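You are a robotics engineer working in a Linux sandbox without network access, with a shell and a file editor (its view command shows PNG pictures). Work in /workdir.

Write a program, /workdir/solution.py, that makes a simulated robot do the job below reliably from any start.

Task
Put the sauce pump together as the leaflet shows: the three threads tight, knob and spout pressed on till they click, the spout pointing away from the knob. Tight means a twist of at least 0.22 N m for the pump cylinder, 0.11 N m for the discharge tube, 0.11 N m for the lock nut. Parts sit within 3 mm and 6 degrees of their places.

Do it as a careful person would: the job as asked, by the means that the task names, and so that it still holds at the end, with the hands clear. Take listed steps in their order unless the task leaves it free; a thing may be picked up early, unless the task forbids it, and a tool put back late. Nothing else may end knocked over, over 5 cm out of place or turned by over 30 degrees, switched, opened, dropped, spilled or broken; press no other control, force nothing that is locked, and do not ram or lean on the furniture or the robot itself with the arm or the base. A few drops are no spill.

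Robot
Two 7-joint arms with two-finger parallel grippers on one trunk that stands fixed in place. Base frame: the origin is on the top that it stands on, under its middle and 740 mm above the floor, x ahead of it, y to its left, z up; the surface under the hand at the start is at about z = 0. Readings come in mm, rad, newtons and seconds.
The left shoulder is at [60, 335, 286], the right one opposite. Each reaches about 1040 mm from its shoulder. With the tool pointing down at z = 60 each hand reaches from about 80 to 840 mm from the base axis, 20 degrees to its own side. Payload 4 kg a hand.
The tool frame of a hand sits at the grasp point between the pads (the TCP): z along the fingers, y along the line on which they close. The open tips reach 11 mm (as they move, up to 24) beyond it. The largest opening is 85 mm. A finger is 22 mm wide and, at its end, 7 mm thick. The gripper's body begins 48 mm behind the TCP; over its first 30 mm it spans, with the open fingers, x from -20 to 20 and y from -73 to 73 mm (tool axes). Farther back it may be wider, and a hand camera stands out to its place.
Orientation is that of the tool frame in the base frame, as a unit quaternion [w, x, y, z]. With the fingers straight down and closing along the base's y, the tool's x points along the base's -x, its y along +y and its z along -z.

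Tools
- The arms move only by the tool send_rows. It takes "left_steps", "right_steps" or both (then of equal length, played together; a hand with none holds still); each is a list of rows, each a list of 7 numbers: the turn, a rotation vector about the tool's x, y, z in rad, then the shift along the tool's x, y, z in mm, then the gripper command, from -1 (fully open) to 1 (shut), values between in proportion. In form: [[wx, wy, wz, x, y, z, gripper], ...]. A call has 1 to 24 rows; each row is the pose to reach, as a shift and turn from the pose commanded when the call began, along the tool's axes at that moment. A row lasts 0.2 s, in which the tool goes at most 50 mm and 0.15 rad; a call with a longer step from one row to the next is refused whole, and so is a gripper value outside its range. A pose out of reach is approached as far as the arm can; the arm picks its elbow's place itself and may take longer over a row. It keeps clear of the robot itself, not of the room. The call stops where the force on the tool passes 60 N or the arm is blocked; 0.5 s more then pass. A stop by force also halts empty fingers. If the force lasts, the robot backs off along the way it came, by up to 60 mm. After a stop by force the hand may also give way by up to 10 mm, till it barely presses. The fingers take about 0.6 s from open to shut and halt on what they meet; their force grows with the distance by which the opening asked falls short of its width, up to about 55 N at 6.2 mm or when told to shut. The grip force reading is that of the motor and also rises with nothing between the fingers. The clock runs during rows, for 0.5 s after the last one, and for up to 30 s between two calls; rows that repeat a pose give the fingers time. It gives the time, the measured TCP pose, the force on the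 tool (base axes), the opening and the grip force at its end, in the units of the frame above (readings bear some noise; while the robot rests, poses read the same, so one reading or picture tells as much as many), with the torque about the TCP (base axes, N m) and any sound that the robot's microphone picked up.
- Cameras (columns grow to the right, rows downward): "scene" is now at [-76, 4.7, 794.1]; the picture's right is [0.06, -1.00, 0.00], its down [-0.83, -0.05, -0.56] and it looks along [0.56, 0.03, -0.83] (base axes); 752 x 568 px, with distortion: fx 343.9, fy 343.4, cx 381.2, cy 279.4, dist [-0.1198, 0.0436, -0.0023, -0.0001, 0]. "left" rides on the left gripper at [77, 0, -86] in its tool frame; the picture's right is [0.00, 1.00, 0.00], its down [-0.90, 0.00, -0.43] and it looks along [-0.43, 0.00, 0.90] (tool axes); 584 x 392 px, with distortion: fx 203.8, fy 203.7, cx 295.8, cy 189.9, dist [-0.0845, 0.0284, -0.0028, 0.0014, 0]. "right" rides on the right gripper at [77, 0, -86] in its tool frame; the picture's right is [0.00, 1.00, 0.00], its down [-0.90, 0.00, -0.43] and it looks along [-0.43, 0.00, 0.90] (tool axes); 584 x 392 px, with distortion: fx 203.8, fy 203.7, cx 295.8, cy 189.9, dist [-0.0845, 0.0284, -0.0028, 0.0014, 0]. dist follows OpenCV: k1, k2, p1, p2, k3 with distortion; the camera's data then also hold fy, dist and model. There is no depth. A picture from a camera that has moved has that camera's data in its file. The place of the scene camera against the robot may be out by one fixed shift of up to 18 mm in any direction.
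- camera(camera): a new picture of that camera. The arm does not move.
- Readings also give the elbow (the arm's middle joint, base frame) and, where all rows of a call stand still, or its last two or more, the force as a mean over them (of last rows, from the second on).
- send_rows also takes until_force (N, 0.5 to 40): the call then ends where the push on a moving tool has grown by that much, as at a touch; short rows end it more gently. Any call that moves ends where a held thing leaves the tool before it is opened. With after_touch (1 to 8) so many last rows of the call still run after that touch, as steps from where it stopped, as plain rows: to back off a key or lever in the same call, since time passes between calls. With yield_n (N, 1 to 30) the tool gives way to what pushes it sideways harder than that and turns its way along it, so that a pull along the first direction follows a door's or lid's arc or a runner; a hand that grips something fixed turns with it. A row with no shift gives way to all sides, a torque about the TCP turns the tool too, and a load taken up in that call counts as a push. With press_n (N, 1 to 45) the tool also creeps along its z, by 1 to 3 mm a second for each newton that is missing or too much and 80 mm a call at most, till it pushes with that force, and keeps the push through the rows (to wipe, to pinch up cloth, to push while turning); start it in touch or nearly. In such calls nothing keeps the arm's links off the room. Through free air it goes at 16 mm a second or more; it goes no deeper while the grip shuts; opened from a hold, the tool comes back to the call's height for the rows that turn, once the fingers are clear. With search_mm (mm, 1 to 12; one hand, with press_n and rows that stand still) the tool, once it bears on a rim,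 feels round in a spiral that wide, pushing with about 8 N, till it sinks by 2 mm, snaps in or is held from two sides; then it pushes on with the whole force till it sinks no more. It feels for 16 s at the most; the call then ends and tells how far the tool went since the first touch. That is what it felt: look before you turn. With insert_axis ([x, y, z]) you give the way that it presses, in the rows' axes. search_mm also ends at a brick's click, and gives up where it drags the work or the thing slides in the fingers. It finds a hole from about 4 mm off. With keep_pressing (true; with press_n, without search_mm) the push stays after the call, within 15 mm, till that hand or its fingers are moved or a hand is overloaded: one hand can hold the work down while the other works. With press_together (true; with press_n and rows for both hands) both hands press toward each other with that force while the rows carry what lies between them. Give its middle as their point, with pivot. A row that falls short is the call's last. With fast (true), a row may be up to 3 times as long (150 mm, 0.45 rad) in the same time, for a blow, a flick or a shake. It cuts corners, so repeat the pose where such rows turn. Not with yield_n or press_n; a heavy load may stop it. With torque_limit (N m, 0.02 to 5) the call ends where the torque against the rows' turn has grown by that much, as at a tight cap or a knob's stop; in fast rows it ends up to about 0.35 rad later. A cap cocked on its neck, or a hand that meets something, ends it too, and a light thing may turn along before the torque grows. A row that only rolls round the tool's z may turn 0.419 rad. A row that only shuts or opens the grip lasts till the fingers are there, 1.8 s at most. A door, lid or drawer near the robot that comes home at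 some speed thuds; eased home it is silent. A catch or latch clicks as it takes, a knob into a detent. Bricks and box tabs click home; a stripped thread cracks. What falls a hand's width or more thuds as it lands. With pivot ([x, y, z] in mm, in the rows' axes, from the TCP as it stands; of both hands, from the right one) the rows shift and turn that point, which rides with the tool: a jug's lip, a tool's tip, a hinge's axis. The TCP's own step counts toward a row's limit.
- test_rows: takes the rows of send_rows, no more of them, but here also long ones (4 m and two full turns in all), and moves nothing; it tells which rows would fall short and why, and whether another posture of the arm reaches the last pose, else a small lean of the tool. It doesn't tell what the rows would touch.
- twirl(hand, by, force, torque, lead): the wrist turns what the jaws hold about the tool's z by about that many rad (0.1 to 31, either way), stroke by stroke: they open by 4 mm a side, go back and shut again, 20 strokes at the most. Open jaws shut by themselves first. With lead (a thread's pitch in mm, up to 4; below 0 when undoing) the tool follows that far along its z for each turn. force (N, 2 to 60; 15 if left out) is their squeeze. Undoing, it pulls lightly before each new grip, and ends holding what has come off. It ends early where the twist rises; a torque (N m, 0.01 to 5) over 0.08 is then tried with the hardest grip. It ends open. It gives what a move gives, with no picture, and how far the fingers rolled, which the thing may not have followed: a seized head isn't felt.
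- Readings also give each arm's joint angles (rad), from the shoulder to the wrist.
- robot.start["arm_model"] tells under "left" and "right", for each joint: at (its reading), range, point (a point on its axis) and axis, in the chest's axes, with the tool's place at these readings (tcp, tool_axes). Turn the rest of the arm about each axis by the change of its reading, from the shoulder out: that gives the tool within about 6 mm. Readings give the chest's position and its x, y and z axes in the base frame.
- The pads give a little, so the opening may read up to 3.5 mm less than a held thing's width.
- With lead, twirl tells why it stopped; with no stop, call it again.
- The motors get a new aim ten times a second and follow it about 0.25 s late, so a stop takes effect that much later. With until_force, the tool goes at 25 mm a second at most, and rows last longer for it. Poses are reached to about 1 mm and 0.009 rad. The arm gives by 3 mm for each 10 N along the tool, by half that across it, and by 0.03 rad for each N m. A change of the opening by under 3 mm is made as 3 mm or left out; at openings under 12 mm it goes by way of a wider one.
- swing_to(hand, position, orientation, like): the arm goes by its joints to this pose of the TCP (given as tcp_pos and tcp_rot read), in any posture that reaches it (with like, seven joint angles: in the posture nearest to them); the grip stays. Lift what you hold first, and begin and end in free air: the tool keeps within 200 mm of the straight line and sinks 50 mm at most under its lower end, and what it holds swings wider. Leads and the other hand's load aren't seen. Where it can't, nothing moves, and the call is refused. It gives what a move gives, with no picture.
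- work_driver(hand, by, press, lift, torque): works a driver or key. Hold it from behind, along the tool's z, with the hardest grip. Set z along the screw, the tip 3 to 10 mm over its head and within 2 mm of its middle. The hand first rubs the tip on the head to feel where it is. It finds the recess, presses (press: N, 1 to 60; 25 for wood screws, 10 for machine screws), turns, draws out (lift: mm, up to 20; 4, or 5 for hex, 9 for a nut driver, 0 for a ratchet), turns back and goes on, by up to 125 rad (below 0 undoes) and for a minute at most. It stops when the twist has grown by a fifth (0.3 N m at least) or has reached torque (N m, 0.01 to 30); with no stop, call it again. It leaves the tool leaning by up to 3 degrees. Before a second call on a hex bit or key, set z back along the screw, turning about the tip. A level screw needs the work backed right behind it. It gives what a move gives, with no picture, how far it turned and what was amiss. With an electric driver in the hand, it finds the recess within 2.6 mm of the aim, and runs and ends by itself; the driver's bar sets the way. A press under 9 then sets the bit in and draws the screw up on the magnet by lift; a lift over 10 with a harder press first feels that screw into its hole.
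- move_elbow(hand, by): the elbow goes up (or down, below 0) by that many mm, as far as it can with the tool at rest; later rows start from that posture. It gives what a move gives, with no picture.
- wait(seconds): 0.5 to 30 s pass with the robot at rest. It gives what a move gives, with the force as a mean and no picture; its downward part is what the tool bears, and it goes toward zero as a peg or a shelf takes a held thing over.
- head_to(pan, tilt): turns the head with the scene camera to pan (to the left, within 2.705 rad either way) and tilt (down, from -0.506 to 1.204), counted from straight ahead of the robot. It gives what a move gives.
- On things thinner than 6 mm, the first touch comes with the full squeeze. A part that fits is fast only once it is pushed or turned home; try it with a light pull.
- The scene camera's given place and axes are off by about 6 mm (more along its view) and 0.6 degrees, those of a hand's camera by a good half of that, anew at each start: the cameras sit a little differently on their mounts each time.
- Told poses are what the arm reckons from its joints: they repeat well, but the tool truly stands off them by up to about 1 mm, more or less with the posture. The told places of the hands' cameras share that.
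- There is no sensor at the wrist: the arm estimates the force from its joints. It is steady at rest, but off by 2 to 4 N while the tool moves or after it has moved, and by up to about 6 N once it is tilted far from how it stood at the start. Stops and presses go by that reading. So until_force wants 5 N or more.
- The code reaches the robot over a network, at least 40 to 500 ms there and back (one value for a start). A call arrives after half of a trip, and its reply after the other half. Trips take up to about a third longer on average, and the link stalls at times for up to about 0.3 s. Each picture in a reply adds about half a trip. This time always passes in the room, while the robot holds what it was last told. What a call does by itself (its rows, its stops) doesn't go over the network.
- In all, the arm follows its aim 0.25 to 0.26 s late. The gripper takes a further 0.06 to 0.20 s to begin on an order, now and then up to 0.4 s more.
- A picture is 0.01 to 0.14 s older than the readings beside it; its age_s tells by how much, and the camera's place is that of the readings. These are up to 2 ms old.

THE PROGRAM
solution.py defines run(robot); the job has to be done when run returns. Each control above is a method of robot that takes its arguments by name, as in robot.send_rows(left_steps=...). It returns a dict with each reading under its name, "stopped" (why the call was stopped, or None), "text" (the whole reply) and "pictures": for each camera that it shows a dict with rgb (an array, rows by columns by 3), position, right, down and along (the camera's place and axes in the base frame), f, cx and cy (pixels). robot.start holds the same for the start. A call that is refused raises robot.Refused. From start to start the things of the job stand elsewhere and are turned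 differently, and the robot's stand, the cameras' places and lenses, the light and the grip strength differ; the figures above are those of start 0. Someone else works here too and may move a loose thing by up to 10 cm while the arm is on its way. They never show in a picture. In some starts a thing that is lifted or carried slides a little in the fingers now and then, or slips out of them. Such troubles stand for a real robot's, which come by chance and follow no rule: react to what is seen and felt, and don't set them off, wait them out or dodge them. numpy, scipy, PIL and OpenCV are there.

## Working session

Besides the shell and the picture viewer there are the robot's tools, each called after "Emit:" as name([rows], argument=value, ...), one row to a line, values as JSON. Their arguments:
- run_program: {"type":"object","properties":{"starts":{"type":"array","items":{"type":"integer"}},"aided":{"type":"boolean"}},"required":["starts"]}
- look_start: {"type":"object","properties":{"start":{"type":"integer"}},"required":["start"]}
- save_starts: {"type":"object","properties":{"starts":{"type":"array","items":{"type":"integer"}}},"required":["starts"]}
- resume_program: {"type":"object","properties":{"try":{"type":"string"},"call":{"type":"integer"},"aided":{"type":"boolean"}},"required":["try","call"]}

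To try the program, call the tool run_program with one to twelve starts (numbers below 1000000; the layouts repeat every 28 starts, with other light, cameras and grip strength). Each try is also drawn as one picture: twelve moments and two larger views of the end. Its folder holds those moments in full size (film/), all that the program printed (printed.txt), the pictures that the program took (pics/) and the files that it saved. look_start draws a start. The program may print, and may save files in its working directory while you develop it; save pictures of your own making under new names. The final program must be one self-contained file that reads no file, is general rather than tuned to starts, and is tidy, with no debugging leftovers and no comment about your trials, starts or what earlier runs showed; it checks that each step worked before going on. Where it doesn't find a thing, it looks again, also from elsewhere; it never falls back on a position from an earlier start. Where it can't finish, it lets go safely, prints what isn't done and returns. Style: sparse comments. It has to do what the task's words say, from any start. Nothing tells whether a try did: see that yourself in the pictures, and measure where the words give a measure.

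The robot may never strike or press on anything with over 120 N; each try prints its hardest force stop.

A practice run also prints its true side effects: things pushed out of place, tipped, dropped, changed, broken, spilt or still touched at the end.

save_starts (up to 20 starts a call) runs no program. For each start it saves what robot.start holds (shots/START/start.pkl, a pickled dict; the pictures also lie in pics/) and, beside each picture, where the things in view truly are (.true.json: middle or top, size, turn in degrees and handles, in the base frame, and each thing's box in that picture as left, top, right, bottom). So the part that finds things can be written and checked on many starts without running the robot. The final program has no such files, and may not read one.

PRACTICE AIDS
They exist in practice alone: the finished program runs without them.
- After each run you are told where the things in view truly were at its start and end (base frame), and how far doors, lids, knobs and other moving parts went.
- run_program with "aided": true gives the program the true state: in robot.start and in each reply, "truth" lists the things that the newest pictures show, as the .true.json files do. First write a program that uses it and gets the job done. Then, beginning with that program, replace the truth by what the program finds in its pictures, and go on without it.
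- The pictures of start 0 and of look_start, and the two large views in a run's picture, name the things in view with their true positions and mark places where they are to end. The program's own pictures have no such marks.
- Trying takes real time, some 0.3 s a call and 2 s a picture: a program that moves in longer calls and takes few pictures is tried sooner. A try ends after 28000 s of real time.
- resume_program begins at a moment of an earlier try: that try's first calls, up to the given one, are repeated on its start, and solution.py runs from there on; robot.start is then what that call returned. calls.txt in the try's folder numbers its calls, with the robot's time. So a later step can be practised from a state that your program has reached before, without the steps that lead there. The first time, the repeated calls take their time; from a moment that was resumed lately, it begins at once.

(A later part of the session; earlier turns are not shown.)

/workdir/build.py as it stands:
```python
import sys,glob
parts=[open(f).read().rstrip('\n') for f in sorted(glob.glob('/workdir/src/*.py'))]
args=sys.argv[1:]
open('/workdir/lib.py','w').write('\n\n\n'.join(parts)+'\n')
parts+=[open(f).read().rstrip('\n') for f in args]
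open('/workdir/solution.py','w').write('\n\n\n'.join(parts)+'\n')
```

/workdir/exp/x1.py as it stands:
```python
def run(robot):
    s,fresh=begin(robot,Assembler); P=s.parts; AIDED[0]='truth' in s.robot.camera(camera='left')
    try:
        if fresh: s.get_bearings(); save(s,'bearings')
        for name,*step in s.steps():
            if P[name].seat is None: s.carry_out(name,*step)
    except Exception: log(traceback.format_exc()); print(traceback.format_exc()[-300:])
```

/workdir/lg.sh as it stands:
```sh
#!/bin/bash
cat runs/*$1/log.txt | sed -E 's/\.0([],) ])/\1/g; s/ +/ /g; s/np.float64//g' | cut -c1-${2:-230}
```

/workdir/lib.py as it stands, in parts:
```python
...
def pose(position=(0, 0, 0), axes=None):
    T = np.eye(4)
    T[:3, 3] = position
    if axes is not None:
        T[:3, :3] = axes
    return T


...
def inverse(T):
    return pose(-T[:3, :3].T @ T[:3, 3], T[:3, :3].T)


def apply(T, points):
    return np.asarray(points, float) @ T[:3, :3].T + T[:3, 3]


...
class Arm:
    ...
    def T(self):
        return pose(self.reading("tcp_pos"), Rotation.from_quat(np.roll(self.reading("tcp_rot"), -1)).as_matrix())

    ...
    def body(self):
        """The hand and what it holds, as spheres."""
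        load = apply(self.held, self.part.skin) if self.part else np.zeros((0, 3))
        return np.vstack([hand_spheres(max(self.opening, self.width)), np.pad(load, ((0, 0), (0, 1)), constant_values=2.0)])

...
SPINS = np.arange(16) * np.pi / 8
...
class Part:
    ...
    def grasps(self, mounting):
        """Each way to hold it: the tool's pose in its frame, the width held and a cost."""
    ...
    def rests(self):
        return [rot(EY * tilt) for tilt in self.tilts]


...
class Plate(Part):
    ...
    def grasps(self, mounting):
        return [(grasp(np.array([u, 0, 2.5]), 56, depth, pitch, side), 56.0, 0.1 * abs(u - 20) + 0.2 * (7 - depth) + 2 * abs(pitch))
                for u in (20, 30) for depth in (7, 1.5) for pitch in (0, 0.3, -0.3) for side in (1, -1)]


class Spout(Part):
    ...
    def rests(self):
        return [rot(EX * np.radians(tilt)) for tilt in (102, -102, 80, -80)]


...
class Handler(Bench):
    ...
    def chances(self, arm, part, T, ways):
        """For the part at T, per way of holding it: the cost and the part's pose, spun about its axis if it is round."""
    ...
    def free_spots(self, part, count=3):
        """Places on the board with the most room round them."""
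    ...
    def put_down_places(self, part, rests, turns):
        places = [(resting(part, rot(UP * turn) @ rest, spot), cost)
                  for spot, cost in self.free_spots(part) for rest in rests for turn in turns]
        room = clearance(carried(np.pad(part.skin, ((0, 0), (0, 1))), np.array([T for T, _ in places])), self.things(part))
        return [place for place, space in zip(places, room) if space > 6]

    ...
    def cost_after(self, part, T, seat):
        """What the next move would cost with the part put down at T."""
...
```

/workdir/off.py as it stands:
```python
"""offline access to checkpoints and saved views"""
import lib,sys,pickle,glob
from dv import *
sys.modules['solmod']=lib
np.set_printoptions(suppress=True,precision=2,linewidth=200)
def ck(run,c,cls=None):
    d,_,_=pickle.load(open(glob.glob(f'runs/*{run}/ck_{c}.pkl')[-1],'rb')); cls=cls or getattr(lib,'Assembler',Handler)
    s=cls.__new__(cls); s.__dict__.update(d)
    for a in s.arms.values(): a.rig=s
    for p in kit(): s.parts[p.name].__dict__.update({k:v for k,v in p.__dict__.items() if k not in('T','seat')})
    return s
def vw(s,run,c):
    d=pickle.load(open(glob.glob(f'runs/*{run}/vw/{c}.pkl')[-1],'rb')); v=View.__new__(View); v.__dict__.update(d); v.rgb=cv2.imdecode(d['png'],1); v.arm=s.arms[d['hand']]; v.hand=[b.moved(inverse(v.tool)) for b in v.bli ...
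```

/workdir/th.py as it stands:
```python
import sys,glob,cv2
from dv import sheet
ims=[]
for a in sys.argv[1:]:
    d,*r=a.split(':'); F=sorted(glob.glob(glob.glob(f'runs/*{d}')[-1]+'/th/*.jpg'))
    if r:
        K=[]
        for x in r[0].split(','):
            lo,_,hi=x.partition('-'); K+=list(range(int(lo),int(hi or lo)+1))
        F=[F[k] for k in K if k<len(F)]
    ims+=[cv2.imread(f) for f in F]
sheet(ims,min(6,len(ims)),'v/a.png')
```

```bash
cd /workdir; cat src/e_shapes.py; ./lg.sh 046_start3 200 | tail -70
```

```text
class Shape:
    """A rigid thing in its own frame.

    creases: point, tangent, the normals of the two faces, 1 if convex, weight.
    limbs: points on an axis (centre, axis, radius, slope) whose outline depends on the view.
    """

    def __init__(self, creases=(), limbs=(), solids=()):
        self.creases, self.limbs = np.reshape(creases, (-1, 14)), np.reshape(limbs, (-1, 8))
        self.solids = list(solids)

    def __add__(self, other):
        return Shape(np.vstack([self.creases, other.creases]), np.vstack([self.limbs, other.limbs]),
                     self.solids + other.solids)

    def moved(self, T):
        creases, limbs = self.creases.copy(), self.limbs.copy()
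        creases[:, :3], limbs[:, :3] = apply(T, creases[:, :3]), apply(T, limbs[:, :3])
        creases[:, 3:12] = (creases[:, 3:12].reshape(-1, 3) @ T[:3, :3].T).reshape(-1, 9)
        limbs[:, 3:6] = limbs[:, 3:6] @ T[:3, :3].T
        return Shape(creases, limbs, [s.moved(T) for s in self.solids])

    def around(self, point, radius):
        """The edges near a point."""
        return Shape(*(rows[np.linalg.norm(rows[:, :3] - point, axis=1) < radius] for rows in (self.creases, self.limbs)),
                     self.solids)

    def edges(self, eye):
        """Points, tangents and weights of the edges seen from the eye."""
        c = self.creases
        sight = unit(eye - c[:, :3])
        facing = np.stack([(sight * c[:, 6:9]).sum(1), (sight * c[:, 9:12]).sum(1)])
        seen = np.where(c[:, 12] > 0, facing.max(0) > 0.12, facing.min(0) > 0.2)
        weight = c[:, 13] * np.where(facing.min(0) > 0.1, 0.5, 1.0)
        centre, axis, radius, slope = self.limbs[:, :3], self.limbs[:, 3:6], self.limbs[:, 6], self.limbs[:, 7]
        ahead = ((eye - centre) * axis).sum(1)
        across = eye - centre - ahead[:, None] * axis
        cosine = (radius + slope * ahead) / (np.linalg.norm(across, axis=1) + 1e-9)
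        keep = np.abs(cosine) < 0.93
        points, tangents, weights = [c[seen, :3]], [c[seen, 3:6]], [weight[seen]]
        for side in (-1, 1):
            out = unit(across) * cosine[:, None] + side * np.cross(axis, unit(across)) * np.sqrt(
                np.clip(1 - cosine**2, 0, 1))[:, None]
            points.append((centre + out * radius[:, None])[keep])
            tangents.append(unit(axis + out * slope[:, None])[keep])
            weights.append(np.linalg.norm(np.cross(unit(eye - centre), axis), axis=1)[keep])
        points, tangents, weights = np.vstack(points), np.vstack(tangents), np.concatenate(weights)
        free = np.ones(len(points), bool)
        for solid in self.solids:
            free &= ~solid.hides(points, eye, -0.5)
        return points[free], tangents[free], weights[free]


def lathe(*profile, spacing=2.5):
    """A turned part from its outline (radius, height): bottom bore, up the outside, top bore."""
    p = np.array(profile, float)
    ways = unit(np.diff(p, axis=0))
    creases, limbs, solids = [], [], []
    for k, (r, z) in enumerate(p):
        before, after = ways[max(k - 1, 0)], ways[min(k, len(ways) - 1)]
        plain = before @ after > 0.99
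        convex = plain or before[0] * after[1] - before[1] * after[0] > 0
        for a in np.linspace(0, 2 * np.pi, max(16, int(2 * np.pi * r / spacing)), endpoint=False) if r else ():
            out = heading(a)
            creases.append([*(r * out + z * UP), *np.cross(UP, out), *(before[1] * out - before[0] * UP),
                            *(after[1] * out - after[0] * UP), convex, 2.0 if plain else 1.0 if convex else 0.6])
    for (r0, z0), (r1, z1) in zip(p, p[1:]):
        if z1 > z0:
            count = int(np.hypot(z1 - z0, r1 - r0) / spacing)
            for s in (np.arange(count) + 0.5) / max(count, 1):
                limbs.append([0, 0, z0 + s * (z1 - z0), *UP, r0 + s * (r1 - r0), (r1 - r0) / (z1 - z0)])
            cuts = np.linspace((r0, z0), (r1, z1), 2 + int(abs(r1 - r0) / 3))
            solids += [Solid(pose((0, 0, (a[1] + b[1]) / 2)), (min(a[0], b[0]), (b[1] - a[1]) / 2))
                       for a, b in zip(cuts, cuts[1:])]
    return Shape(creases, limbs, solids)


def block(centre, half, spacing=4.0):
    """A box with its upper and upright edges."""
    half, basis, creases = np.array(half, float), np.eye(3), []
    for k in range(3):
        i, j = (k + 1) % 3, (k + 2) % 3
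        for si, sj in ((1, 1), (1, -1), (-1, 1), (-1, -1)):
            n1, n2 = si * basis[i], sj * basis[j]
            count = int(2 * half[k] / spacing)
            for s in (np.arange(count) + 0.5) / max(count, 1) * 2 - 1:
                creases.append([*(centre + half * (n1 + n2 + s * basis[k])), *basis[k], *n1, *n2, 1,
                                0.4 if min(n1[2], n2[2]) < 0 else 1.0])
    return Shape(creases, (), [Solid(pose(centre), half)])


def hole(centre, radius, facing=1):
    ring = lathe((radius + 1, 0), (radius, 0)) if facing > 0 else lathe((radius, 0), (radius + 1, 0))
    return Shape(ring.creases[np.abs(np.hypot(*ring.creases[:, :2].T) - radius) < 0.1]).moved(pose(centre))


def lines(*ends, spacing=2.5):
    """Straight edges that show from the side of +x."""
    return Shape([[*point, *unit(np.subtract(b, a)), *EX, *EX, 1, 2.0] for a, b in ends
                  for point in np.linspace(a, b, 3 + int(norm(np.subtract(b, a)) / spacing))])


def ball(radius):
    k = np.arange(18)
    z = (k + 0.5) / 18
    axes = np.column_stack([np.sqrt(1 - z**2) * np.cos(2.4 * k), np.sqrt(1 - z**2) * np.sin(2.4 * k), z])
    return Shape((), [[0, 0, radius, *a, radius, 0] for a in axes], [Solid(pose(UP * radius), (0.7 * radius,) * 2)])


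def pipe(corners, radius, spacing=2.5):
    corners, limbs, solids = np.array(corners, float), [], []
    for a, b in zip(corners, corners[1:]):
        count = max(1, int(norm(b - a) / spacing))
        limbs += [[*(a + (b - a) * (k + 0.5) / count), *unit(b - a), radius, 0] for k in range(count)]
        solids.append(Solid(pose((a + b) / 2, axes_from(b - a)), (radius, norm(b - a) / 2)))
    end = hole((0, 0, 0), radius).moved(pose(corners[-1], axes_from(corners[-1] - corners[-2])))
    end.creases[:, 9:12], end.creases[:, 13] = unit(end.creases[:, :3] - corners[-1]), 1.0
    return Shape((), limbs, solids) + end
[641s c312] press rows 11 z 126.4 yaw 65 F [ 0.2 -0.5 -2.6] M [-0.11 -0.05 0.01] w 24 STOP
[651s c319] press rows 11 z 127.1 yaw 179 F [ 2.1 -0.3 -0.8] M [-0.04 0.42 -0.07] w 24 STOP
[661s c328] press rows 11 z 126.9 yaw 176 F [ 0.6 -0.3 -1.3] M [-0.16 -0.15 -0.02] w 24 STOP
[672s c337] press rows 12 z 126.2 yaw 170 F [ 2. -1.5 -2.9] M [-0.11 -0.18 -0.02] w 24 STOP
[682s c345] press rows 13 z 126.9 yaw -161 F [ 1.6 0.8 -1.6] M [-0.16 0.17 -0.01] w 24 STOP
[692s c354] press rows 13 z 127.2 yaw -162 F [-0.7 -0.3 -0.4] M [-0.14 -0.23 0. ] w 24 STOP
[704s c363] press rows 14 z 125.9 yaw -161 F [ 1.3 0.5 -2.4] M [-0.47 0. -0.18] w 24 STOP
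[714s c371] press rows 14 z 125.5 yaw -156 F [ 2.2 0.2 -1.3] M [-0.14 0.02 0.1 ] w 23.6 STOP
[724s c380] press rows 15 z 125.9 yaw -140 F [ 2.9 -0.2 -2. ] M [0.02 0.41 0.03] w 24 STOP
[736s c389] press rows 15 z 125.6 yaw -149 F [ 1.8 0.5 -1.8] M [-0.15 0.22 -0.13] w 24 STOP
[746s c398] press rows 15 z 126.3 yaw -132 F [-0.6 -1.5 -0.8] M [-0.14 0.07 -0.22] w 23.6 STOP
[757s c407] press rows 15 z 125.7 yaw -137 F [-0.8 -1.3 -1.2] M [ 0.12 0.02 -0.01] w 24 STOP
[766s c415] press rows 14 z 126.8 yaw -124 F [-0.1 0.5 -1.5] M [-0.1 -0.03 -0.08] w 23.6 STOP
[774s c422] press rows 14 z 126 yaw -133 F [-0.6 -1.1 0. ] M [-0.13 0.14 -0.04] w 23.6 STOP
[784s c429] press rows 13 z 125.1 yaw -133 F [-0.5 2. -3.2] M [-0.42 0.23 0.05] w 23.6 STOP
[794s c437] press rows 11 z 124.4 yaw -141 F [ 0.7 1. -0.3] M [-0.39 0.18 0.02] w 24 STOP
[805s c445] press rows 10 z 124.3 yaw -132 F [-0.8 0. -0.3] M [-0.07 -0.28 0.04] w 23.6 STOP
[814s c452] press rows 8 z 126 yaw -110 F [ 1. 0.6 -2.1] M [-0.42 0.26 0. ] w 23.6 STOP
[822s c459] press rows 7 z 126.2 yaw -113 F [-0.6 -2.1 -0.5] M [ 0.19 -0.03 -0.1 ] w 24 STOP
[834s c468] press rows 7 z 123.8 yaw -114 F [ 2.1 0. -1.3] M [-0.31 0.39 -0.11] w 24 STOP
[844s c477] press rows 5 z 125.5 yaw -94 F [-0.6 -1.2 -1.6] M [ 0.08 -0.13 -0.01] w 24 STOP
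[855s c486] press rows 5 z 125.4 yaw -99 F [ 0.7 -0.1 -0.7] M [-0.09 0.18 -0.1 ] w 24 STOP
[866s c495] press rows 4 z 123.9 yaw -115 F [-0.3 0.8 -1.1] M [-0.05 -0.02 -0.05] w 24 STOP
[876s c504] press rows 2 z 125.7 yaw -96 F [ 0.1 -0.3 -1.3] M [-0.06 0.08 -0.17] w 24 STOP
[886s c512] press rows 2 z 125.1 yaw -92 F [ 0.3 0. -1.5] M [-0.14 0.16 -0.06] w 24 STOP
[896s c522] twists 0.4 0.29 [('ge plate', [204.8, -137, 24.1], 135, 0, [21, 26]), ('rge tube', [35.3, 0.5, 94.1], 105, 0, [26, 161]), ('ump body', [-2.9, -0.9, 25.1], 137, 0, [12, 38])]
[914s c529] pump 0.2s 0.47 [-3.9 -0.7 0. ] 2.3 [22, 23]
[914s c529] inspect discharge tube like 1.30 dz 1.4 tint 0.78 t 0 [24, 25]
[914s c530] [('plunger', [-229.5, -173, 96.1], -170, 0, [12, 181]), ('rge tube', [35.3, 0.5, 94.1], 105, 0, [26, 161]), ('ump body', [-2.9, -0.9, 25.1], 137, 0, [12, 38])]
[914s c530] === checkpoint discharge tube
[914s c530] ! next_move no hand can take the spout
[914s c530] FAILED spout no hand can take the spout
[914s c530] plan plunger 1.2s right to [-132. 54. 12.] t0 w 7.8 pitch 30 tool tilt 30 -> 30 from [-229. -172.1 96.8] t 0.1
[940s c537] examine plunger 0.2s True [-230.1 -172.1 96.2] t 0 like 1.22 th [26, 27]
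[950s c543] taken plunger width 8.0/7.8 now 8 grip 41.6
[952s c545] held plunger 0.62 d [-0.82 -0.39 0.5 ] [ 0.2 -0.8 -0.1] end [ 73.79 -0.66 145.12] th 28
[960s c549] plan plunger 0.1s right final w 7.8 pitch 0 tool tilt 0 -> 0 from [-132. 54. 96.2] t 0.0
[970s c554] examine plunger 0.1s True [-133.1 55.6 96.2] t 0 like 1.45 th [29, 30]
[980s c560] taken plunger width 8.0/7.8 now 8 grip 41.9
[988s c564] held plunger 0.59 d [-1.26 -0.27 -0.03] [ 0.2 -0.2 0. ] end [ -1.42 -0.26 164.51] th 31
[988s c564] pump 0.3s 0.65 [-3.7 -0.4 0. ] 2.3 [32, 33]
[988s c564] mouth off (tool) [-0.27 -0.03 0. ] [34]
[998s c572] down: end [-24. -0.6 110. ] F [ 1.5 0. -2.2] [('plunger', [-27.6, -1.5, 195.1], -123, 0, [110, 279])]
[1004s c574] down: end [-24.8 -0.8 49.4] F [0.8 1. 0.7] [('plunger', [-27.6, -1.5, 134.1], -123, 0, [50, 218])]
[1014s c580] pump 0.3s 0.64 [-3.5 -0.2 0. ] 2.3 [35, 36]
[1014s c580] inspect plunger like 1.42 dz -1.6 tint 0.00 t 0.5 [37, 38]
[1014s c581] [('plunger', [-27.6, -1.5, 134.1], -123, 0, [50, 218]), ('rge tube', [35.3, 0.5, 94.1], 105, 0, [26, 161]), ('ump body', [-2.9, -0.9, 25.1], 137, 0, [12, 38])]
[1014s c581] === checkpoint plunger
[1014s c581] plan knob 0.3s right final w 37.6 pitch 0 tool tilt 1 -> 0 from [69.6 80.4 28.4] t 0.6
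[1025s c586] examine knob 0.4s True [68. 78.5 27.6] t 0 like 0.90 th [39, 40]
[1035s c592] taken knob width 37.6/37.6 now 37.6 grip 36.4
[1044s c596] held knob 0.43 d [-2.14 -0.07 -0.11] [-0.3 0.2 0. ] end [-2.21 -0.12 38.43] th 41
[1044s c596] pump 0.4s 0.62 [-3.6 -0.2 0. ] 2.3 [42, 43]
[1044s c596] mouth off (tool) [1.66 0.4 0.01] [44]
[1050s c600] down: end [-26.4 -1.1 218.5] F [-0.4 0.9 -0.3] STOP [('ump knob', [-30.5, -2.9, 234.1], -51, 1, [218, 250])]
[1060s c605] held knob 0.43 d [-0.14 0.02 -0.01] [-0.2 -0.2 0. ] end [-2.39 -0.05 38.44] th 45
[1060s c605] pump 0.4s 0.62 [-3.8 -0.6 0. ] 2.4 [46, 47]
[1060s c605] mouth off (tool) [1.77 0.06 0. ] [48]
[1071s c613] down: end [-25.5 -1.8 218.3] F [ 0.3 0.9 -2.3] STOP [('ump knob', [-30.5, -4.4, 234.1], -51, 1, [218, 250])]
[1080s c618] held knob 0.44 d [ 0.01 0.05 -0. ] [-0.1 -0.1 -0. ] end [-2.4 0.04 38.44] th 49
[1080s c618] pump 0.4s 0.61 [-3.6 -0.4 0. ] 2.4 [50, 51]
[1080s c618] mouth off (tool) [1.49 0.29 0. ] [52]
[1091s c626] down: end [-26.6 -0.7 218.6] F [1.4 1.2 0.3] STOP [('ump knob', [-31.2, -2.2, 234.1], -51, 1, [218, 250])]
[1100s c631] held knob 0.44 d [-0.02 0.03 -0. ] [-0.1 -0. -0. ] end [-2.42 0.1 38.44] th 53
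[1100s c631] pump 0.4s 0.62 [-3.7 -0.4 -0. ] 2.3 [54, 55]
[1100s c631] mouth off (tool) [1.66 0.27 0. ] [56]
[1111s c639] down: end [-24.4 -0.2 218.5] F [ 1.9 0.9 -3.3] STOP [('ump knob', [-29.8, -2.2, 234.1], -51, 0, [218, 250])]
[1112s c640] ! insert the knob would not go into its place
[1112s c640] FAILED knob the knob would not go into its place
[1115s c642] held knob 0.44 d [ 0.11 0.04 -0.04] [-0. -0.2 -0. ] end [-2.36 0.15 38.4 ] th 57
```

```bash
cd /workdir; ls runs | tail -8; ./lg.sh 046_start7 210 | grep -v "^\[.*\] pump\|mouth off" | tail -120 | cut -c1-210
```

```text
044_start2
044_start3
044_start5
045_start2
046_start11
046_start2
046_start3
046_start7
[213s c101] press rows 13 z 115.1 yaw 139 F [-5. -0.7 13.8] M [ 0.41 -0.09 0.04] w 39.6 
[230s c110] press rows 13 z 114.6 yaw 145 F [-3.3 0.9 13. ] M [-0.35 0.06 0.1 ] w 39.6 
[248s c119] press rows 13 z 113.1 yaw 151 F [-6.9 2.5 14.3] M [-0.09 -0.09 0.11] w 39.6 
[263s c126] press rows 13 z 112.6 yaw 156 F [-2.5 -1.7 12.2] M [-0.26 -0.29 0.08] w 39.6 
[278s c133] press rows 13 z 111.3 yaw 162 F [-2.8 -0.8 12.7] M [0.15 0.06 0.17] w 39.6 
[292s c141] press rows 6 z 111 yaw -98 F [-2.9 -2. 15.5] M [0.5 0.01 0.09] w 39.6 
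[320s c166] twists 0.02 0.17 0.09 0.25 0.15 0.16 0.21 w39.6 0.34 0.34 0.35 0.39 0.39 0.39 w39.6 0.6 [('ge plate', [204.3, -135.3, 24.2], 135, 0, [21, 26]), ('cylinder', [-24.7, -0.9, 73.2], 6, 0, [31, 116]), ('
[332s c173] inspect cylinder like 0.92 dz 0.4 tint 0.94 t 0.8 [11, 12]
[332s c174] [('plunger', [-287, 12.7, 96.2], -100, 0, [12, 181]), ('cylinder', [-24.7, -0.9, 73.2], 6, 0, [31, 116]), ('rge tube', [176.8, 6.8, 25.2], 107, 92, [4, 46]), ('ump body', [-1.4, -1.6, 25.2], 134, 0,
[332s c174] === checkpoint cylinder
[332s c174] plan discharge tube 0.8s left to [-120. 6. 12.] t0 w 23.4 pitch 60 tool tilt 32 -> 60 from [177.2 7.1 24.8] t 92.3
[344s c179] examine discharge tube 0.2s True [177.6 7.4 25.3] t 92.4 like 0.84 th [13, 14]
[351s c183] taken discharge tube width 23.6/23.4 now 23.6 grip 39.0
[358s c186] held discharge tube 0.39 d [-0.18 0.6 -0.33] [-0.1 0.1 -0.2] end [-71.3 0.89 60.49] th 15
[364s c190] plan discharge tube 0.2s left final w 23.4 pitch 0 tool tilt 0 -> 0 from [-120. 6. 79.5] t 0.0
[372s c195] examine discharge tube 1.0s True [-119.9 6.4 79.5] t 0 like 0.74 th [16, 17]
[380s c199] taken discharge tube width 23.6/23.4 now 23.6 grip 38.7
[387s c203] held discharge tube 0.42 d [ 0.05 0.68 -0.09] [ 0.3 -0.3 0. ] end [ -0.98 0.25 100.08] th 18
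[397s c211] down: end [38.1 0.2 32.3] F [-3.7 0. 0.9] [('rge tube', [36.8, -1.6, 100.2], 30, 0, [32, 167])]
[398s c213] down: end [38.1 0.2 32.3] F [-3.4 0.1 2. ] STOP [('rge tube', [36.8, -1.6, 100.2], 30, 0, [32, 167])]
[400s c214] press rows 3 z 131.9 yaw 168 F [-5. 1.9 13.3] M [ 0.11 -0.11 0.14] w 23.6 
[406s c218] fast True [11.2 4. 0.1 8.48]
[421s c225] press rows 13 z 131.2 yaw 168 F [-5.1 0.2 13.9] M [-0.1 -0.28 0.11] w 23.6 
[436s c233] press rows 13 z 130.8 yaw 174 F [-3. -0.1 12.7] M [-0.04 -0.37 -0.03] w 24 
[451s c240] press rows 13 z 130.4 yaw 179 F [-2.8 -1.5 14.2] M [ 0.25 -0.3 0.11] w 24 
[466s c247] press rows 13 z 129.1 yaw -175 F [-1.4 -1.8 12.5] M [ 0.12 -0.02 0.14] w 24 
[483s c256] press rows 13 z 129.1 yaw -170 F [-2.8 2. 13.4] M [ 0.02 -0.22 0.02] w 24 
[499s c263] press rows 13 z 126.3 yaw -163 F [-4.6 -0.6 14.9] M [ 0.11 -0.34 0.39] w 23.6 
[511s c272] press rows 14 z 129.1 yaw 16 F [-2.5 -1.6 0.9] M [ 0.12 -0.41 -0.11] w 24 STOP
[523s c280] press rows 23 z 126.5 yaw 107 F [-2.9 -0.9 0.8] M [ 0.03 -0.34 -0.08] w 23.6 STOP
[533s c288] press rows 21 z 128.2 yaw 104 F [-1.5 -0.9 1.9] M [ 0.13 -0.2 -0.08] w 24 STOP
[543s c295] press rows 21 z 126.6 yaw 84 F [-2.8 -1.2 1.7] M [ 0.12 -0.5 -0.13] w 23.6 STOP
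[552s c302] press rows 20 z 126.4 yaw 86 F [-4.3 -1.3 0.9] M [ 0.13 -0.59 0.01] w 23.6 STOP
[562s c311] press rows 19 z 127.5 yaw 105 F [-2. -1.4 0.8] M [-0.04 -0.3 -0.14] w 24 STOP
[572s c320] press rows 18 z 126.1 yaw 84 F [0.1 0.1 0.8] M [ 0.09 0.09 -0.16] w 24 STOP
[582s c329] press rows 16 z 126.2 yaw 86 F [-0.9 -0.9 2.1] M [ 0.1 -0.2 0.09] w 23.6 STOP
[591s c336] press rows 15 z 127.3 yaw 104 F [-1.7 -2.4 1.3] M [ 0.11 -0.31 -0.19] w 24 STOP
[601s c343] press rows 15 z 126.2 yaw 86 F [-2.4 -1.1 0.5] M [ 0.1 -0.31 -0.09] w 23.6 STOP
[610s c352] press rows 13 z 127.3 yaw 106 F [-3.1 -1.3 2.6] M [ 0.16 -0.48 -0.16] w 24 STOP
[621s c361] press rows 13 z 126 yaw 86 F [-2.4 -2.5 0. ] M [ 0.34 -0.14 -0.13] w 23.6 STOP
[629s c368] press rows 11 z 127.4 yaw 105 F [-2.7 -2.2 2.1] M [ 0.07 -0.27 -0.09] w 24 STOP
[640s c376] press rows 11 z 126.7 yaw 86 F [-2.9 -0.6 1.1] M [ 0.07 -0.27 -0.04] w 23.6 STOP
[648s c384] press rows 10 z 127.1 yaw 106 F [-1.2 -1.7 2.6] M [ 0.16 -0.28 -0.15] w 24 STOP
[658s c393] press rows 9 z 126.1 yaw 83 F [-1.3 -1. 1.2] M [-0.03 -0.09 -0.05] w 24 STOP
[668s c402] press rows 8 z 125.2 yaw 84 F [-1.6 -0.8 1. ] M [ 0.11 -0.32 -0.1 ] w 24 STOP
[678s c411] press rows 6 z 125.6 yaw 83 F [-3.5 -0.9 1. ] M [ 0.09 -0.31 0.02] w 24 STOP
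[688s c420] press rows 5 z 125.2 yaw 87 F [-3.7 -0.4 2.1] M [-0.01 -0.38 -0.06] w 23.6 STOP
[699s c429] press rows 3 z 126.4 yaw 90 F [-2.1 0.2 0.7] M [-0.19 -0.19 -0.05] w 23.6 STOP
[709s c438] press rows 2 z 126.6 yaw 108 F [-2.7 -1. -1.2] M [-0.12 -0.3 -0.04] w 24 STOP
[718s c447] press rows 2 z 127.2 yaw 103 F [-3.5 -1.7 2.5] M [ 0.11 -0.53 -0.11] w 24 STOP
[730s c458] twists 0.12 0.29 [('ge plate', [204.3, -135.3, 24.2], 135, 0, [21, 26]), ('rge tube', [38.9, -0.9, 94.2], 33, 0, [26, 161]), ('ump body', [0.7, -2.3, 25.2], 136, 0, [12, 38])]
[740s c464] inspect discharge tube like 1.18 dz 1 tint 0.75 t 0.3 [24, 25]
[740s c465] [('plunger', [-287, 12.7, 96.2], -100, 0, [12, 181]), ('rge tube', [38.9, -0.9, 94.2], 33, 0, [26, 161]), ('ump body', [0.7, -2.3, 25.2], 136, 0, [12, 38])]
[740s c465] === checkpoint discharge tube
[740s c465] plan spout 0.1s left final w 21.6 pitch 50 tool tilt 27 -> 50 from [-74.7 105.5 16.9] t 76.9
[750s c470] examine spout 0.1s True [-74.9 105.8 16.6] t 78.3 like 0.86 th [26, 27]
[758s c476] taken spout width 22.1/21.6 now 22.1 grip 38.8
[777s c482] held spout 0.36 d [ 0.5 -0.73 0.71] [ 0. -0.8 -0.2] end [-6.81 6.29 24.86] th 28
[786s c490] down: end [ 37.1 0.2 161.1] F [-1.9 -2.9 1.5] STOP [('mp spout', [72.2, 1.2, 187.2], 137, 1, [161, 213])]
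[792s c495] held spout 0.37 d [-0.08 -0.15 0.02] [-0.1 -0.2 -0.2] end [-6.9 6.22 24.78] th 32
[802s c503] down: end [ 37.8 0.9 161. ] F [ 0.1 -3.2 2.1] STOP [('mp spout', [73.6, 1.2, 187.2], 137, 1, [161, 212])]
[807s c508] held spout 0.37 d [-0.1 -0.01 -0.03] [-0.1 -0.3 -0.1] end [-7.04 6.27 24.6 ] th 36
[816s c515] down: end [ 37.3 -0.1 161.1] F [-0.3 -2.4 1.7] STOP [('mp spout', [72.2, -0.2, 187.2], 137, 1, [161, 212])]
[822s c520] held spout 0.36 d [ 0.1 -0.48 0.22] [-0.1 0.7 -0.2] end [-6.68 5.87 24.99] th 40
[830s c527] down: end [ 37.7 0.6 161.1] F [-0.5 -0.1 1.5] STOP [('mp spout', [72.2, 1.2, 187.2], 137, 1, [161, 213])]
[832s c528] ! insert the spout would not go into its place
[832s c528] FAILED spout the spout would not go into its place
[836s c530] held spout 0.32 d [-0.15 0.48 0.14] [-0.2 0.4 0.3] end [-6.9 6.3 25.13] th 44
[842s c534] plan plunger 0.1s right final w 7.8 pitch 0 tool tilt 0 -> 0 from [-287.2 13.3 96.7] t 0.1
[858s c541] examine plunger 0.2s True [-287.7 12.9 96.3] t 0 like 1.40 th [45, 46]
[866s c545] taken plunger width 7.9/7.8 now 7.9 grip 50.1
[874s c549] held plunger 0.58 d [-0.31 -0.23 -0. ] [ 0.2 -0.3 0. ] end [ -0.24 -0.38 163.87] th 47
[883s c557] down: end [-23.4 -0.5 110.4] F [1. 0.4 0.1] [('plunger', [-23.3, -2.3, 195.2], -76, 0, [110, 279])]
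[888s c559] down: end [-23.7 0.5 49.5] F [ 1.3 -0.8 3.7] [('plunger', [-23.3, -2.3, 134.2], -76, 0, [50, 219])]
[898s c565] inspect plunger like 1.31 dz -2.5 tint 0.00 t 0.6 [53, 54]
[898s c566] [('plunger', [-23.3, -2.3, 134.2], -76, 0, [50, 218]), ('rge tube', [38.9, -0.9, 94.2], 33, 0, [26, 161]), ('ump body', [0.7, -2.3, 25.2], 136, 0, [12, 38])]
[898s c566] === checkpoint plunger
[898s c566] plan knob 0.2s right final w 37.6 pitch 0 tool tilt 0 -> 0 from [128.4 86.1 27.8] t 0.3
[909s c571] GONE [array([-108., 54., 27.])] ['spout']
[909s c571] search 0.7s 2 views; missing []
[909s c571] examine knob 0.9s False [127.3 85.7 27.6] t 0 like 0.84 th [55, 56]
[909s c571] plan knob 0.2s right final w 37.6 pitch 0 tool tilt 0 -> 0 from [127.3 85.7 27.6] t 0.0
[919s c576] examine knob 0.3s True [127.3 85.8 27.6] t 0 like 0.92 th [57, 58]
[928s c582] taken knob width 37.2/37.6 now 37.2 grip 30.0
[934s c586] held knob 0.46 d [-0.55 -0.14 -0.06] [-0.1 0.3 0. ] end [-0.11 -0.25 38.61] th 59
[943s c594] down: end [-24.7 0.6 212.8] F [1.7 0.3 0.5] [('ump knob', [-24.7, -2.3, 228.2], -99, 1, [212, 244])]
[945s c596] down: end [-24.8 0.3 211.7] F [ 1.2 0.2 -1. ] [('ump knob', [-24.7, -2.3, 227.2], -99, 1, [211, 243])]
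[946s c598] push z 249.3 F [ 1.1 0.9 -1.2] w 37.2 [('ump knob', [-24.7, -2.3, 226.2], -99, 1, [210, 242]), ('mp spout', [-101.1, 50.1, 21.2], 135, 102, [5, 38])]
[948s c600] push z 248.5 F [0.5 0.3 3.9] w 37.2 [('ump knob', [-24.7, -2.3, 225.2], -99, 1, [210, 241]), ('mp spout', [-101.1, 50.1, 21.2], 135, 102, [5, 38])]
[949s c601] push z 248.4 F [ 0.7 -0.7 6. ] w 37.2 
[950s c603] push z 248.4 F [-0.4 -0.9 9.7] w 37.2 [('ump knob', [-24.7, -2.3, 225.2], -99, 1, [209, 241]), ('mp spout', [-101.1, 50.1, 21.2], 135, 102, [5, 38])]
[952s c604] push z 248.4 F [-0.4 -0.1 10. ] w 37.2 
[953s c605] push z 248.3 F [-0.1 0.1 12.6] w 37.2 
[954s c607] push z 248.3 F [-0.8 0.1 15.6] w 37.2 [('ump knob', [-24.7, -2.3, 225.2], -99, 1, [209, 241]), ('mp spout', [-101.1, 50.1, 21.2], 135, 102, [5, 38])]
[955s c608] push z 248.2 F [-1. -0.7 18.6] w 37.2 
[957s c610] push z 248.1 F [-0.5 -1.1 21.8] w 37.2 [('ump knob', [-24.7, -3.7, 225.2], -99, 1, [209, 241]), ('mp spout', [-101.1, 50.1, 21.2], 135, 102, [5, 38])]
[957s c611] > send_rows {} heard: snap
[958s c612] push z 246.9 F [-0.9 -1.4 23.3] w 37.2 [('ump knob', [-24.7, -3.7, 224.2], -99, 1, [208, 240]), ('mp spout', [-101.1, 50.1, 21.2], 135, 102, [5, 38])]
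[969s c619] inspect knob like 0.93 dz 1.8 tint 0.98 t 0.3 [65, 66]
[982s c629] push z 263.7 F [ 0.1 -0.1 3.7] w 0 [('ump knob', [-23.3, -2.3, 224.2], -99, 0, [209, 240]), ('mp spout', [-101.1, 50.1, 21.2], 135, 102, [5, 38])]
[983s c630] push z 263.7 F [ 0.1 -0.5 6.9] w 0 
[984s c631] push z 263.7 F [ 1. -0.1 8.6] w 0 
[985s c632] push z 263.7 F [ 2.1 -0.3 12.7] w 0 
[986s c633] push z 263.6 F [-0.1 -0.4 14.7] w 0 
[988s c634] push z 263.6 F [-0.4 -1. 18.1] w 0 
[989s c636] push z 263.8 F [-0.5 -1.1 21.6] w 0 [('ump knob', [-24, -3, 224.2], -99, 0, [208, 240]), ('mp spout', [-101.1, 50.1, 21.2], 135, 102, [5, 38])]
[990s c637] push z 263.8 F [-0.4 -1.2 24.2] w 0 
[991s c639] push z 263.8 F [-1. -1.2 27.1] w 0 [('ump knob', [-23.3, -3.7, 224.2], -99, 0, [208, 240]), ('mp spout', [-101.1, 50.1, 21.2], 135, 102, [5, 38])]
[992s c641] push z 263.7 F [-1.4 -1.4 29.5] w 0 [('ump knob', [-23.3, -3.7, 224.2], -99, 0, [208, 240]), ('mp spout', [-101.1, 50.1, 21.2], 135, 102, [5, 38])]
[994s c642] push z 263.7 F [-1.1 -1.3 32.5] w 0 
[995s c643] push z 263.7 F [-1.3 -3.2 34.1] w 0 
[996s c645] push z 263.7 F [-1.3 -3. 37.5] w 0 [('ump knob', [-24, -4.4, 224.2], -99, 1, [208, 240]), ('mp spout', [-101.1, 50.1, 21.2], 135, 102, [5, 38])]
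[998s c646] push z 263.6 F [-1.3 -1.5 40.7] w 0 
[999s c647] push z 263.7 F [-1.1 -1.4 44.4] w 0 
[1000s c649] push z 263.7 F [-1.2 -1.8 47. ] w 0 [('ump knob', [-24, -5.8, 224.2], -99, 1, [208, 240]), ('mp spout', [-101.1, 50.1, 21.2], 135, 102, [5, 38])]
[1001s c651] push z 263.7 F [-2. -1.9 49. ] w 0 [('ump knob', [-24.7, -6.5, 224.2], -99, 1, [208, 240]), ('mp spout', [-101.1, 50.1, 21.2], 135, 102, [5, 38])]
[1003s c652] push z 263.7 F [-2.7 -1.7 52.3] w 0 
[1014s c659] inspect knob like 0.96 dz 2.3 tint 0.98 t 0.4 [69, 70]
[1014s c660] [('plunger', [-24, -3, 134.2], -78, 0, [50, 218]), ('rge tube', [38.2, -1.6, 94.2], 33, 0, [26, 161]), ('ump knob', [-24, -3, 224.2], -99, 0, [209, 240]), ('ump body', [0.7, -2.3, 25.2], 136, 0, [1
[1014s c660] === checkpoint knob
```

```bash
cd /workdir; python3 build.py exp/dev.py exp/x1.py; cat > t_sp.py <<'E'
from off import *
s=ck('046_start3',530); p=s.parts['spout']
B=inverse(s.board); print(B@p.T, apply(B,p.centre)); print(s.board)
seat=s.body.T@pose((38,0,143))
for a in s.arms.values():
    for m in (True,False):
        W=p.grasps(m); c,_=s.chances(a,p,p.T,W); print(a.name,m,'now',np.isfinite(c).sum(),len(c),np.sort(c)[:3])
    W=p.grasps(True); c,_=s.chances(a,p,seat,W); print(' seat',np.isfinite(c).sum(),np.sort(c)[:3],[ (round(np.degrees(np.arccos(-w[0][2,2]))), int(np.sign(w[0][1,2]))) for w,k in zip(W,c) if np.isfinite(k)])
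for q in s.parts.values():
    if q.T is not None: print(q.name,apply(B,q.centre).round())
E
python3 t_sp.py; grep -h "GONE\|examine.*False" runs/0[34]*/log.txt | cut -c1-130 | sort | uniq | head -50
```

```text
[[ -0.03  -0.01  -1.    48.15]
 [ -1.    -0.01   0.03 -68.96]
 [ -0.01   1.    -0.01  23.87]
 [  0.     0.     0.     1.  ]] [ 23.15 -96.31  23.33]
[[ -0.71  -0.71   0.   484.35]
 [  0.71  -0.71   0.   -11.57]
 [  0.     0.     1.    -0.14]
 [  0.     0.     0.     1.  ]]
left True now 0 56 [inf inf inf]
left False now 4 96 [2.19 3.43 3.58]
 seat 30 [1.18 1.2  1.3 ] [(40, -1), (40, -1), (40, 1), (40, 1), (50, -1), (50, -1), (50, 1), (50, 1), (60, 1), (60, 1), (70, 1), (70, 1), (80, 1), (80, 1), (90, 1), (40, -1), (40, -1), (40, 1), (40, 1), (50, -1), (50, -1), (50, 1), (50, 1), (60, 1), (60, 1), (70, 1), (70, 1), (80, 1), (80, 1), (90, 1)]
right True now 0 56 [inf inf inf]
right False now 4 96 [2.29 3.52 3.76]
 seat 8 [1.83 1.85 2.12] [(40, -1), (40, -1), (50, -1), (50, -1), (40, -1), (40, -1), (50, -1), (50, -1)]
body [-4. -1. 25.]
white ball [206. -20.  22.]
blue ball [-51.  67.  19.]
seal [-130. -105.   23.]
cylinder [-28.  -2.  73.]
discharge tube [34.  1. 93.]
plunger [-229. -172.   97.]
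bridge plate [ 206. -135.   24.]
lock nut [104. -78.  18.]
guide bush [ -41. -127.   20.]
first collar [-258.  -55.   23.]
second collar [-258. -120.   22.]
spring [  70. -140.   38.]
washer [  60. -105.   24.]
knob [70. 80. 28.]
spout [ 23. -96.  23.]
[1732s c750] examine plunger 0.2s False [-133.4   60.3   95.6] t 0.2 like 1.37 th [45, 46]
[177s c67] GONE [array([-279., -156.,   20.])] ['white ball']
[177s c67] examine cylinder 1.0s False [-108.   -29.1   54.3] t 0.0 like 0.74 th [3, 4]
[334s c157] examine white ball 14.4s False [-261.5 -195.2    8. ] t 30.2 like 0.55 th [0, 1]
[802s c351] examine plunger 0.6s False [-126.7   50.8   15. ] t 93.2 like 0.80 th [13, 14]
[909s c571] GONE [array([-108.,   54.,   27.])] ['spout']
[909s c571] examine knob 0.9s False [127.3  85.7  27.6] t 0.0 like 0.84 th [55, 56]
```

```bash
cd /workdir; cat >> t_sp.py <<'E'
W=p.grasps(False); a=s.arms['left']; c,_=s.chances(a,p,p.T,W); ok=np.flatnonzero(np.isfinite(c)); print(ok,[W[k][0][:3,:].round(1).tolist() for k in ok])
P=s.put_down_places(p,p.rests()[:2],SPINS[::2]); print(len(P),s.free_spots(p))
for T,cost in P[:16]:
    print(apply(B@T,p.middle).round(),round(s.cost_after(p,T,seat),1),s.chances(a,p,T,[W[k] for k in ok])[0])
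E
python3 t_sp.py | tail -20; python3 - <<'E'
import cv2,glob
f=sorted(glob.glob('/workdir/runs/046_start3/film/*'))
print(f)
E
```

```text
knob [70. 80. 28.]
spout [ 23. -96.  23.]
[64 65 84 85] [[[1.0, -0.0, -0.0, 26.0], [-0.0, 0.0, -1.0, 18.3], [0.0, 1.0, 0.0, 42.3]], [[-1.0, 0.0, -0.0, 26.0], [0.0, -0.0, -1.0, 18.3], [-0.0, -1.0, 0.0, 42.3]], [[1.0, -0.0, -0.0, 26.0], [-0.0, 0.0, -1.0, 20.8], [0.0, 1.0, 0.0, 42.3]], [[-1.0, 0.0, -0.0, 26.0], [0.0, -0.0, -1.0, 20.8], [-0.0, -1.0, 0.0, 42.3]]]
39 [(array([ 539.73, -143.  ,   11.86]), np.float64(0.0)), (array([590.55, -92.01,  11.86]), np.float64(0.3398784802781942)), (array([403.65,  43.44,  11.86]), np.float64(1.0189261668709195))]
[-132.   54.   22.] inf [inf inf inf inf]
[-132.   54.   22.] inf [inf inf inf inf]
[-132.   54.   22.] inf [inf inf inf inf]
[-132.   54.   22.] inf [inf inf inf inf]
[-132.   54.   22.] inf [inf inf inf inf]
[-132.   54.   22.] inf [inf inf inf inf]
[-132.   54.   22.] inf [inf inf inf inf]
[-132.   54.   22.] inf [inf inf inf inf]
[-132.   54.   22.] 6.1 [inf inf inf inf]
[-132.   54.   22.] 4.0 [inf inf inf inf]
[-132.   54.   22.] 3.8 [inf inf inf inf]
[-132.   54.   22.] 4.3 [inf inf inf inf]
[-132.   54.   22.] 7.8 [inf inf inf inf]
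[-132.   54.   22.] 6.5 [inf inf inf inf]
[-132.   54.   22.] 5.6 [inf inf inf inf]
[-132.   54.   22.] 5.4 [inf inf inf inf]
['/workdir/runs/046_start3/film/00_0s.png', '/workdir/runs/046_start3/film/01_32s.png', '/workdir/runs/046_start3/film/02_79s.png', '/workdir/runs/046_start3/film/03_132s.png', '/workdir/runs/046_start3/film/04_192s.png', '/workdir/runs/046_start3/film/05_274s.png', '/workdir/runs/046_start3/film/06_385s.png', '/workdir/runs/046_start3/film/07_540s.png', '/workdir/runs/046_start3/film/08_739s.png', '/workdir/runs/046_start3/film/09_863s.png', '/workdir/runs/046_start3/film/10_1011s.png', '/workdir/runs/046_start3/film/11_1122s.png']
```

```bash
cd /workdir; python3 th.py 046_start7:26-28,32,36,29-31,33-34,40,44; ls runs/046_start7 | head -30
```

```text
calls.txt
ck_174.pkl
ck_465.pkl
ck_48.pkl
ck_566.pkl
ck_660.pkl
film
film.png
log.txt
pics
printed.txt
solution.py
th
vw
```

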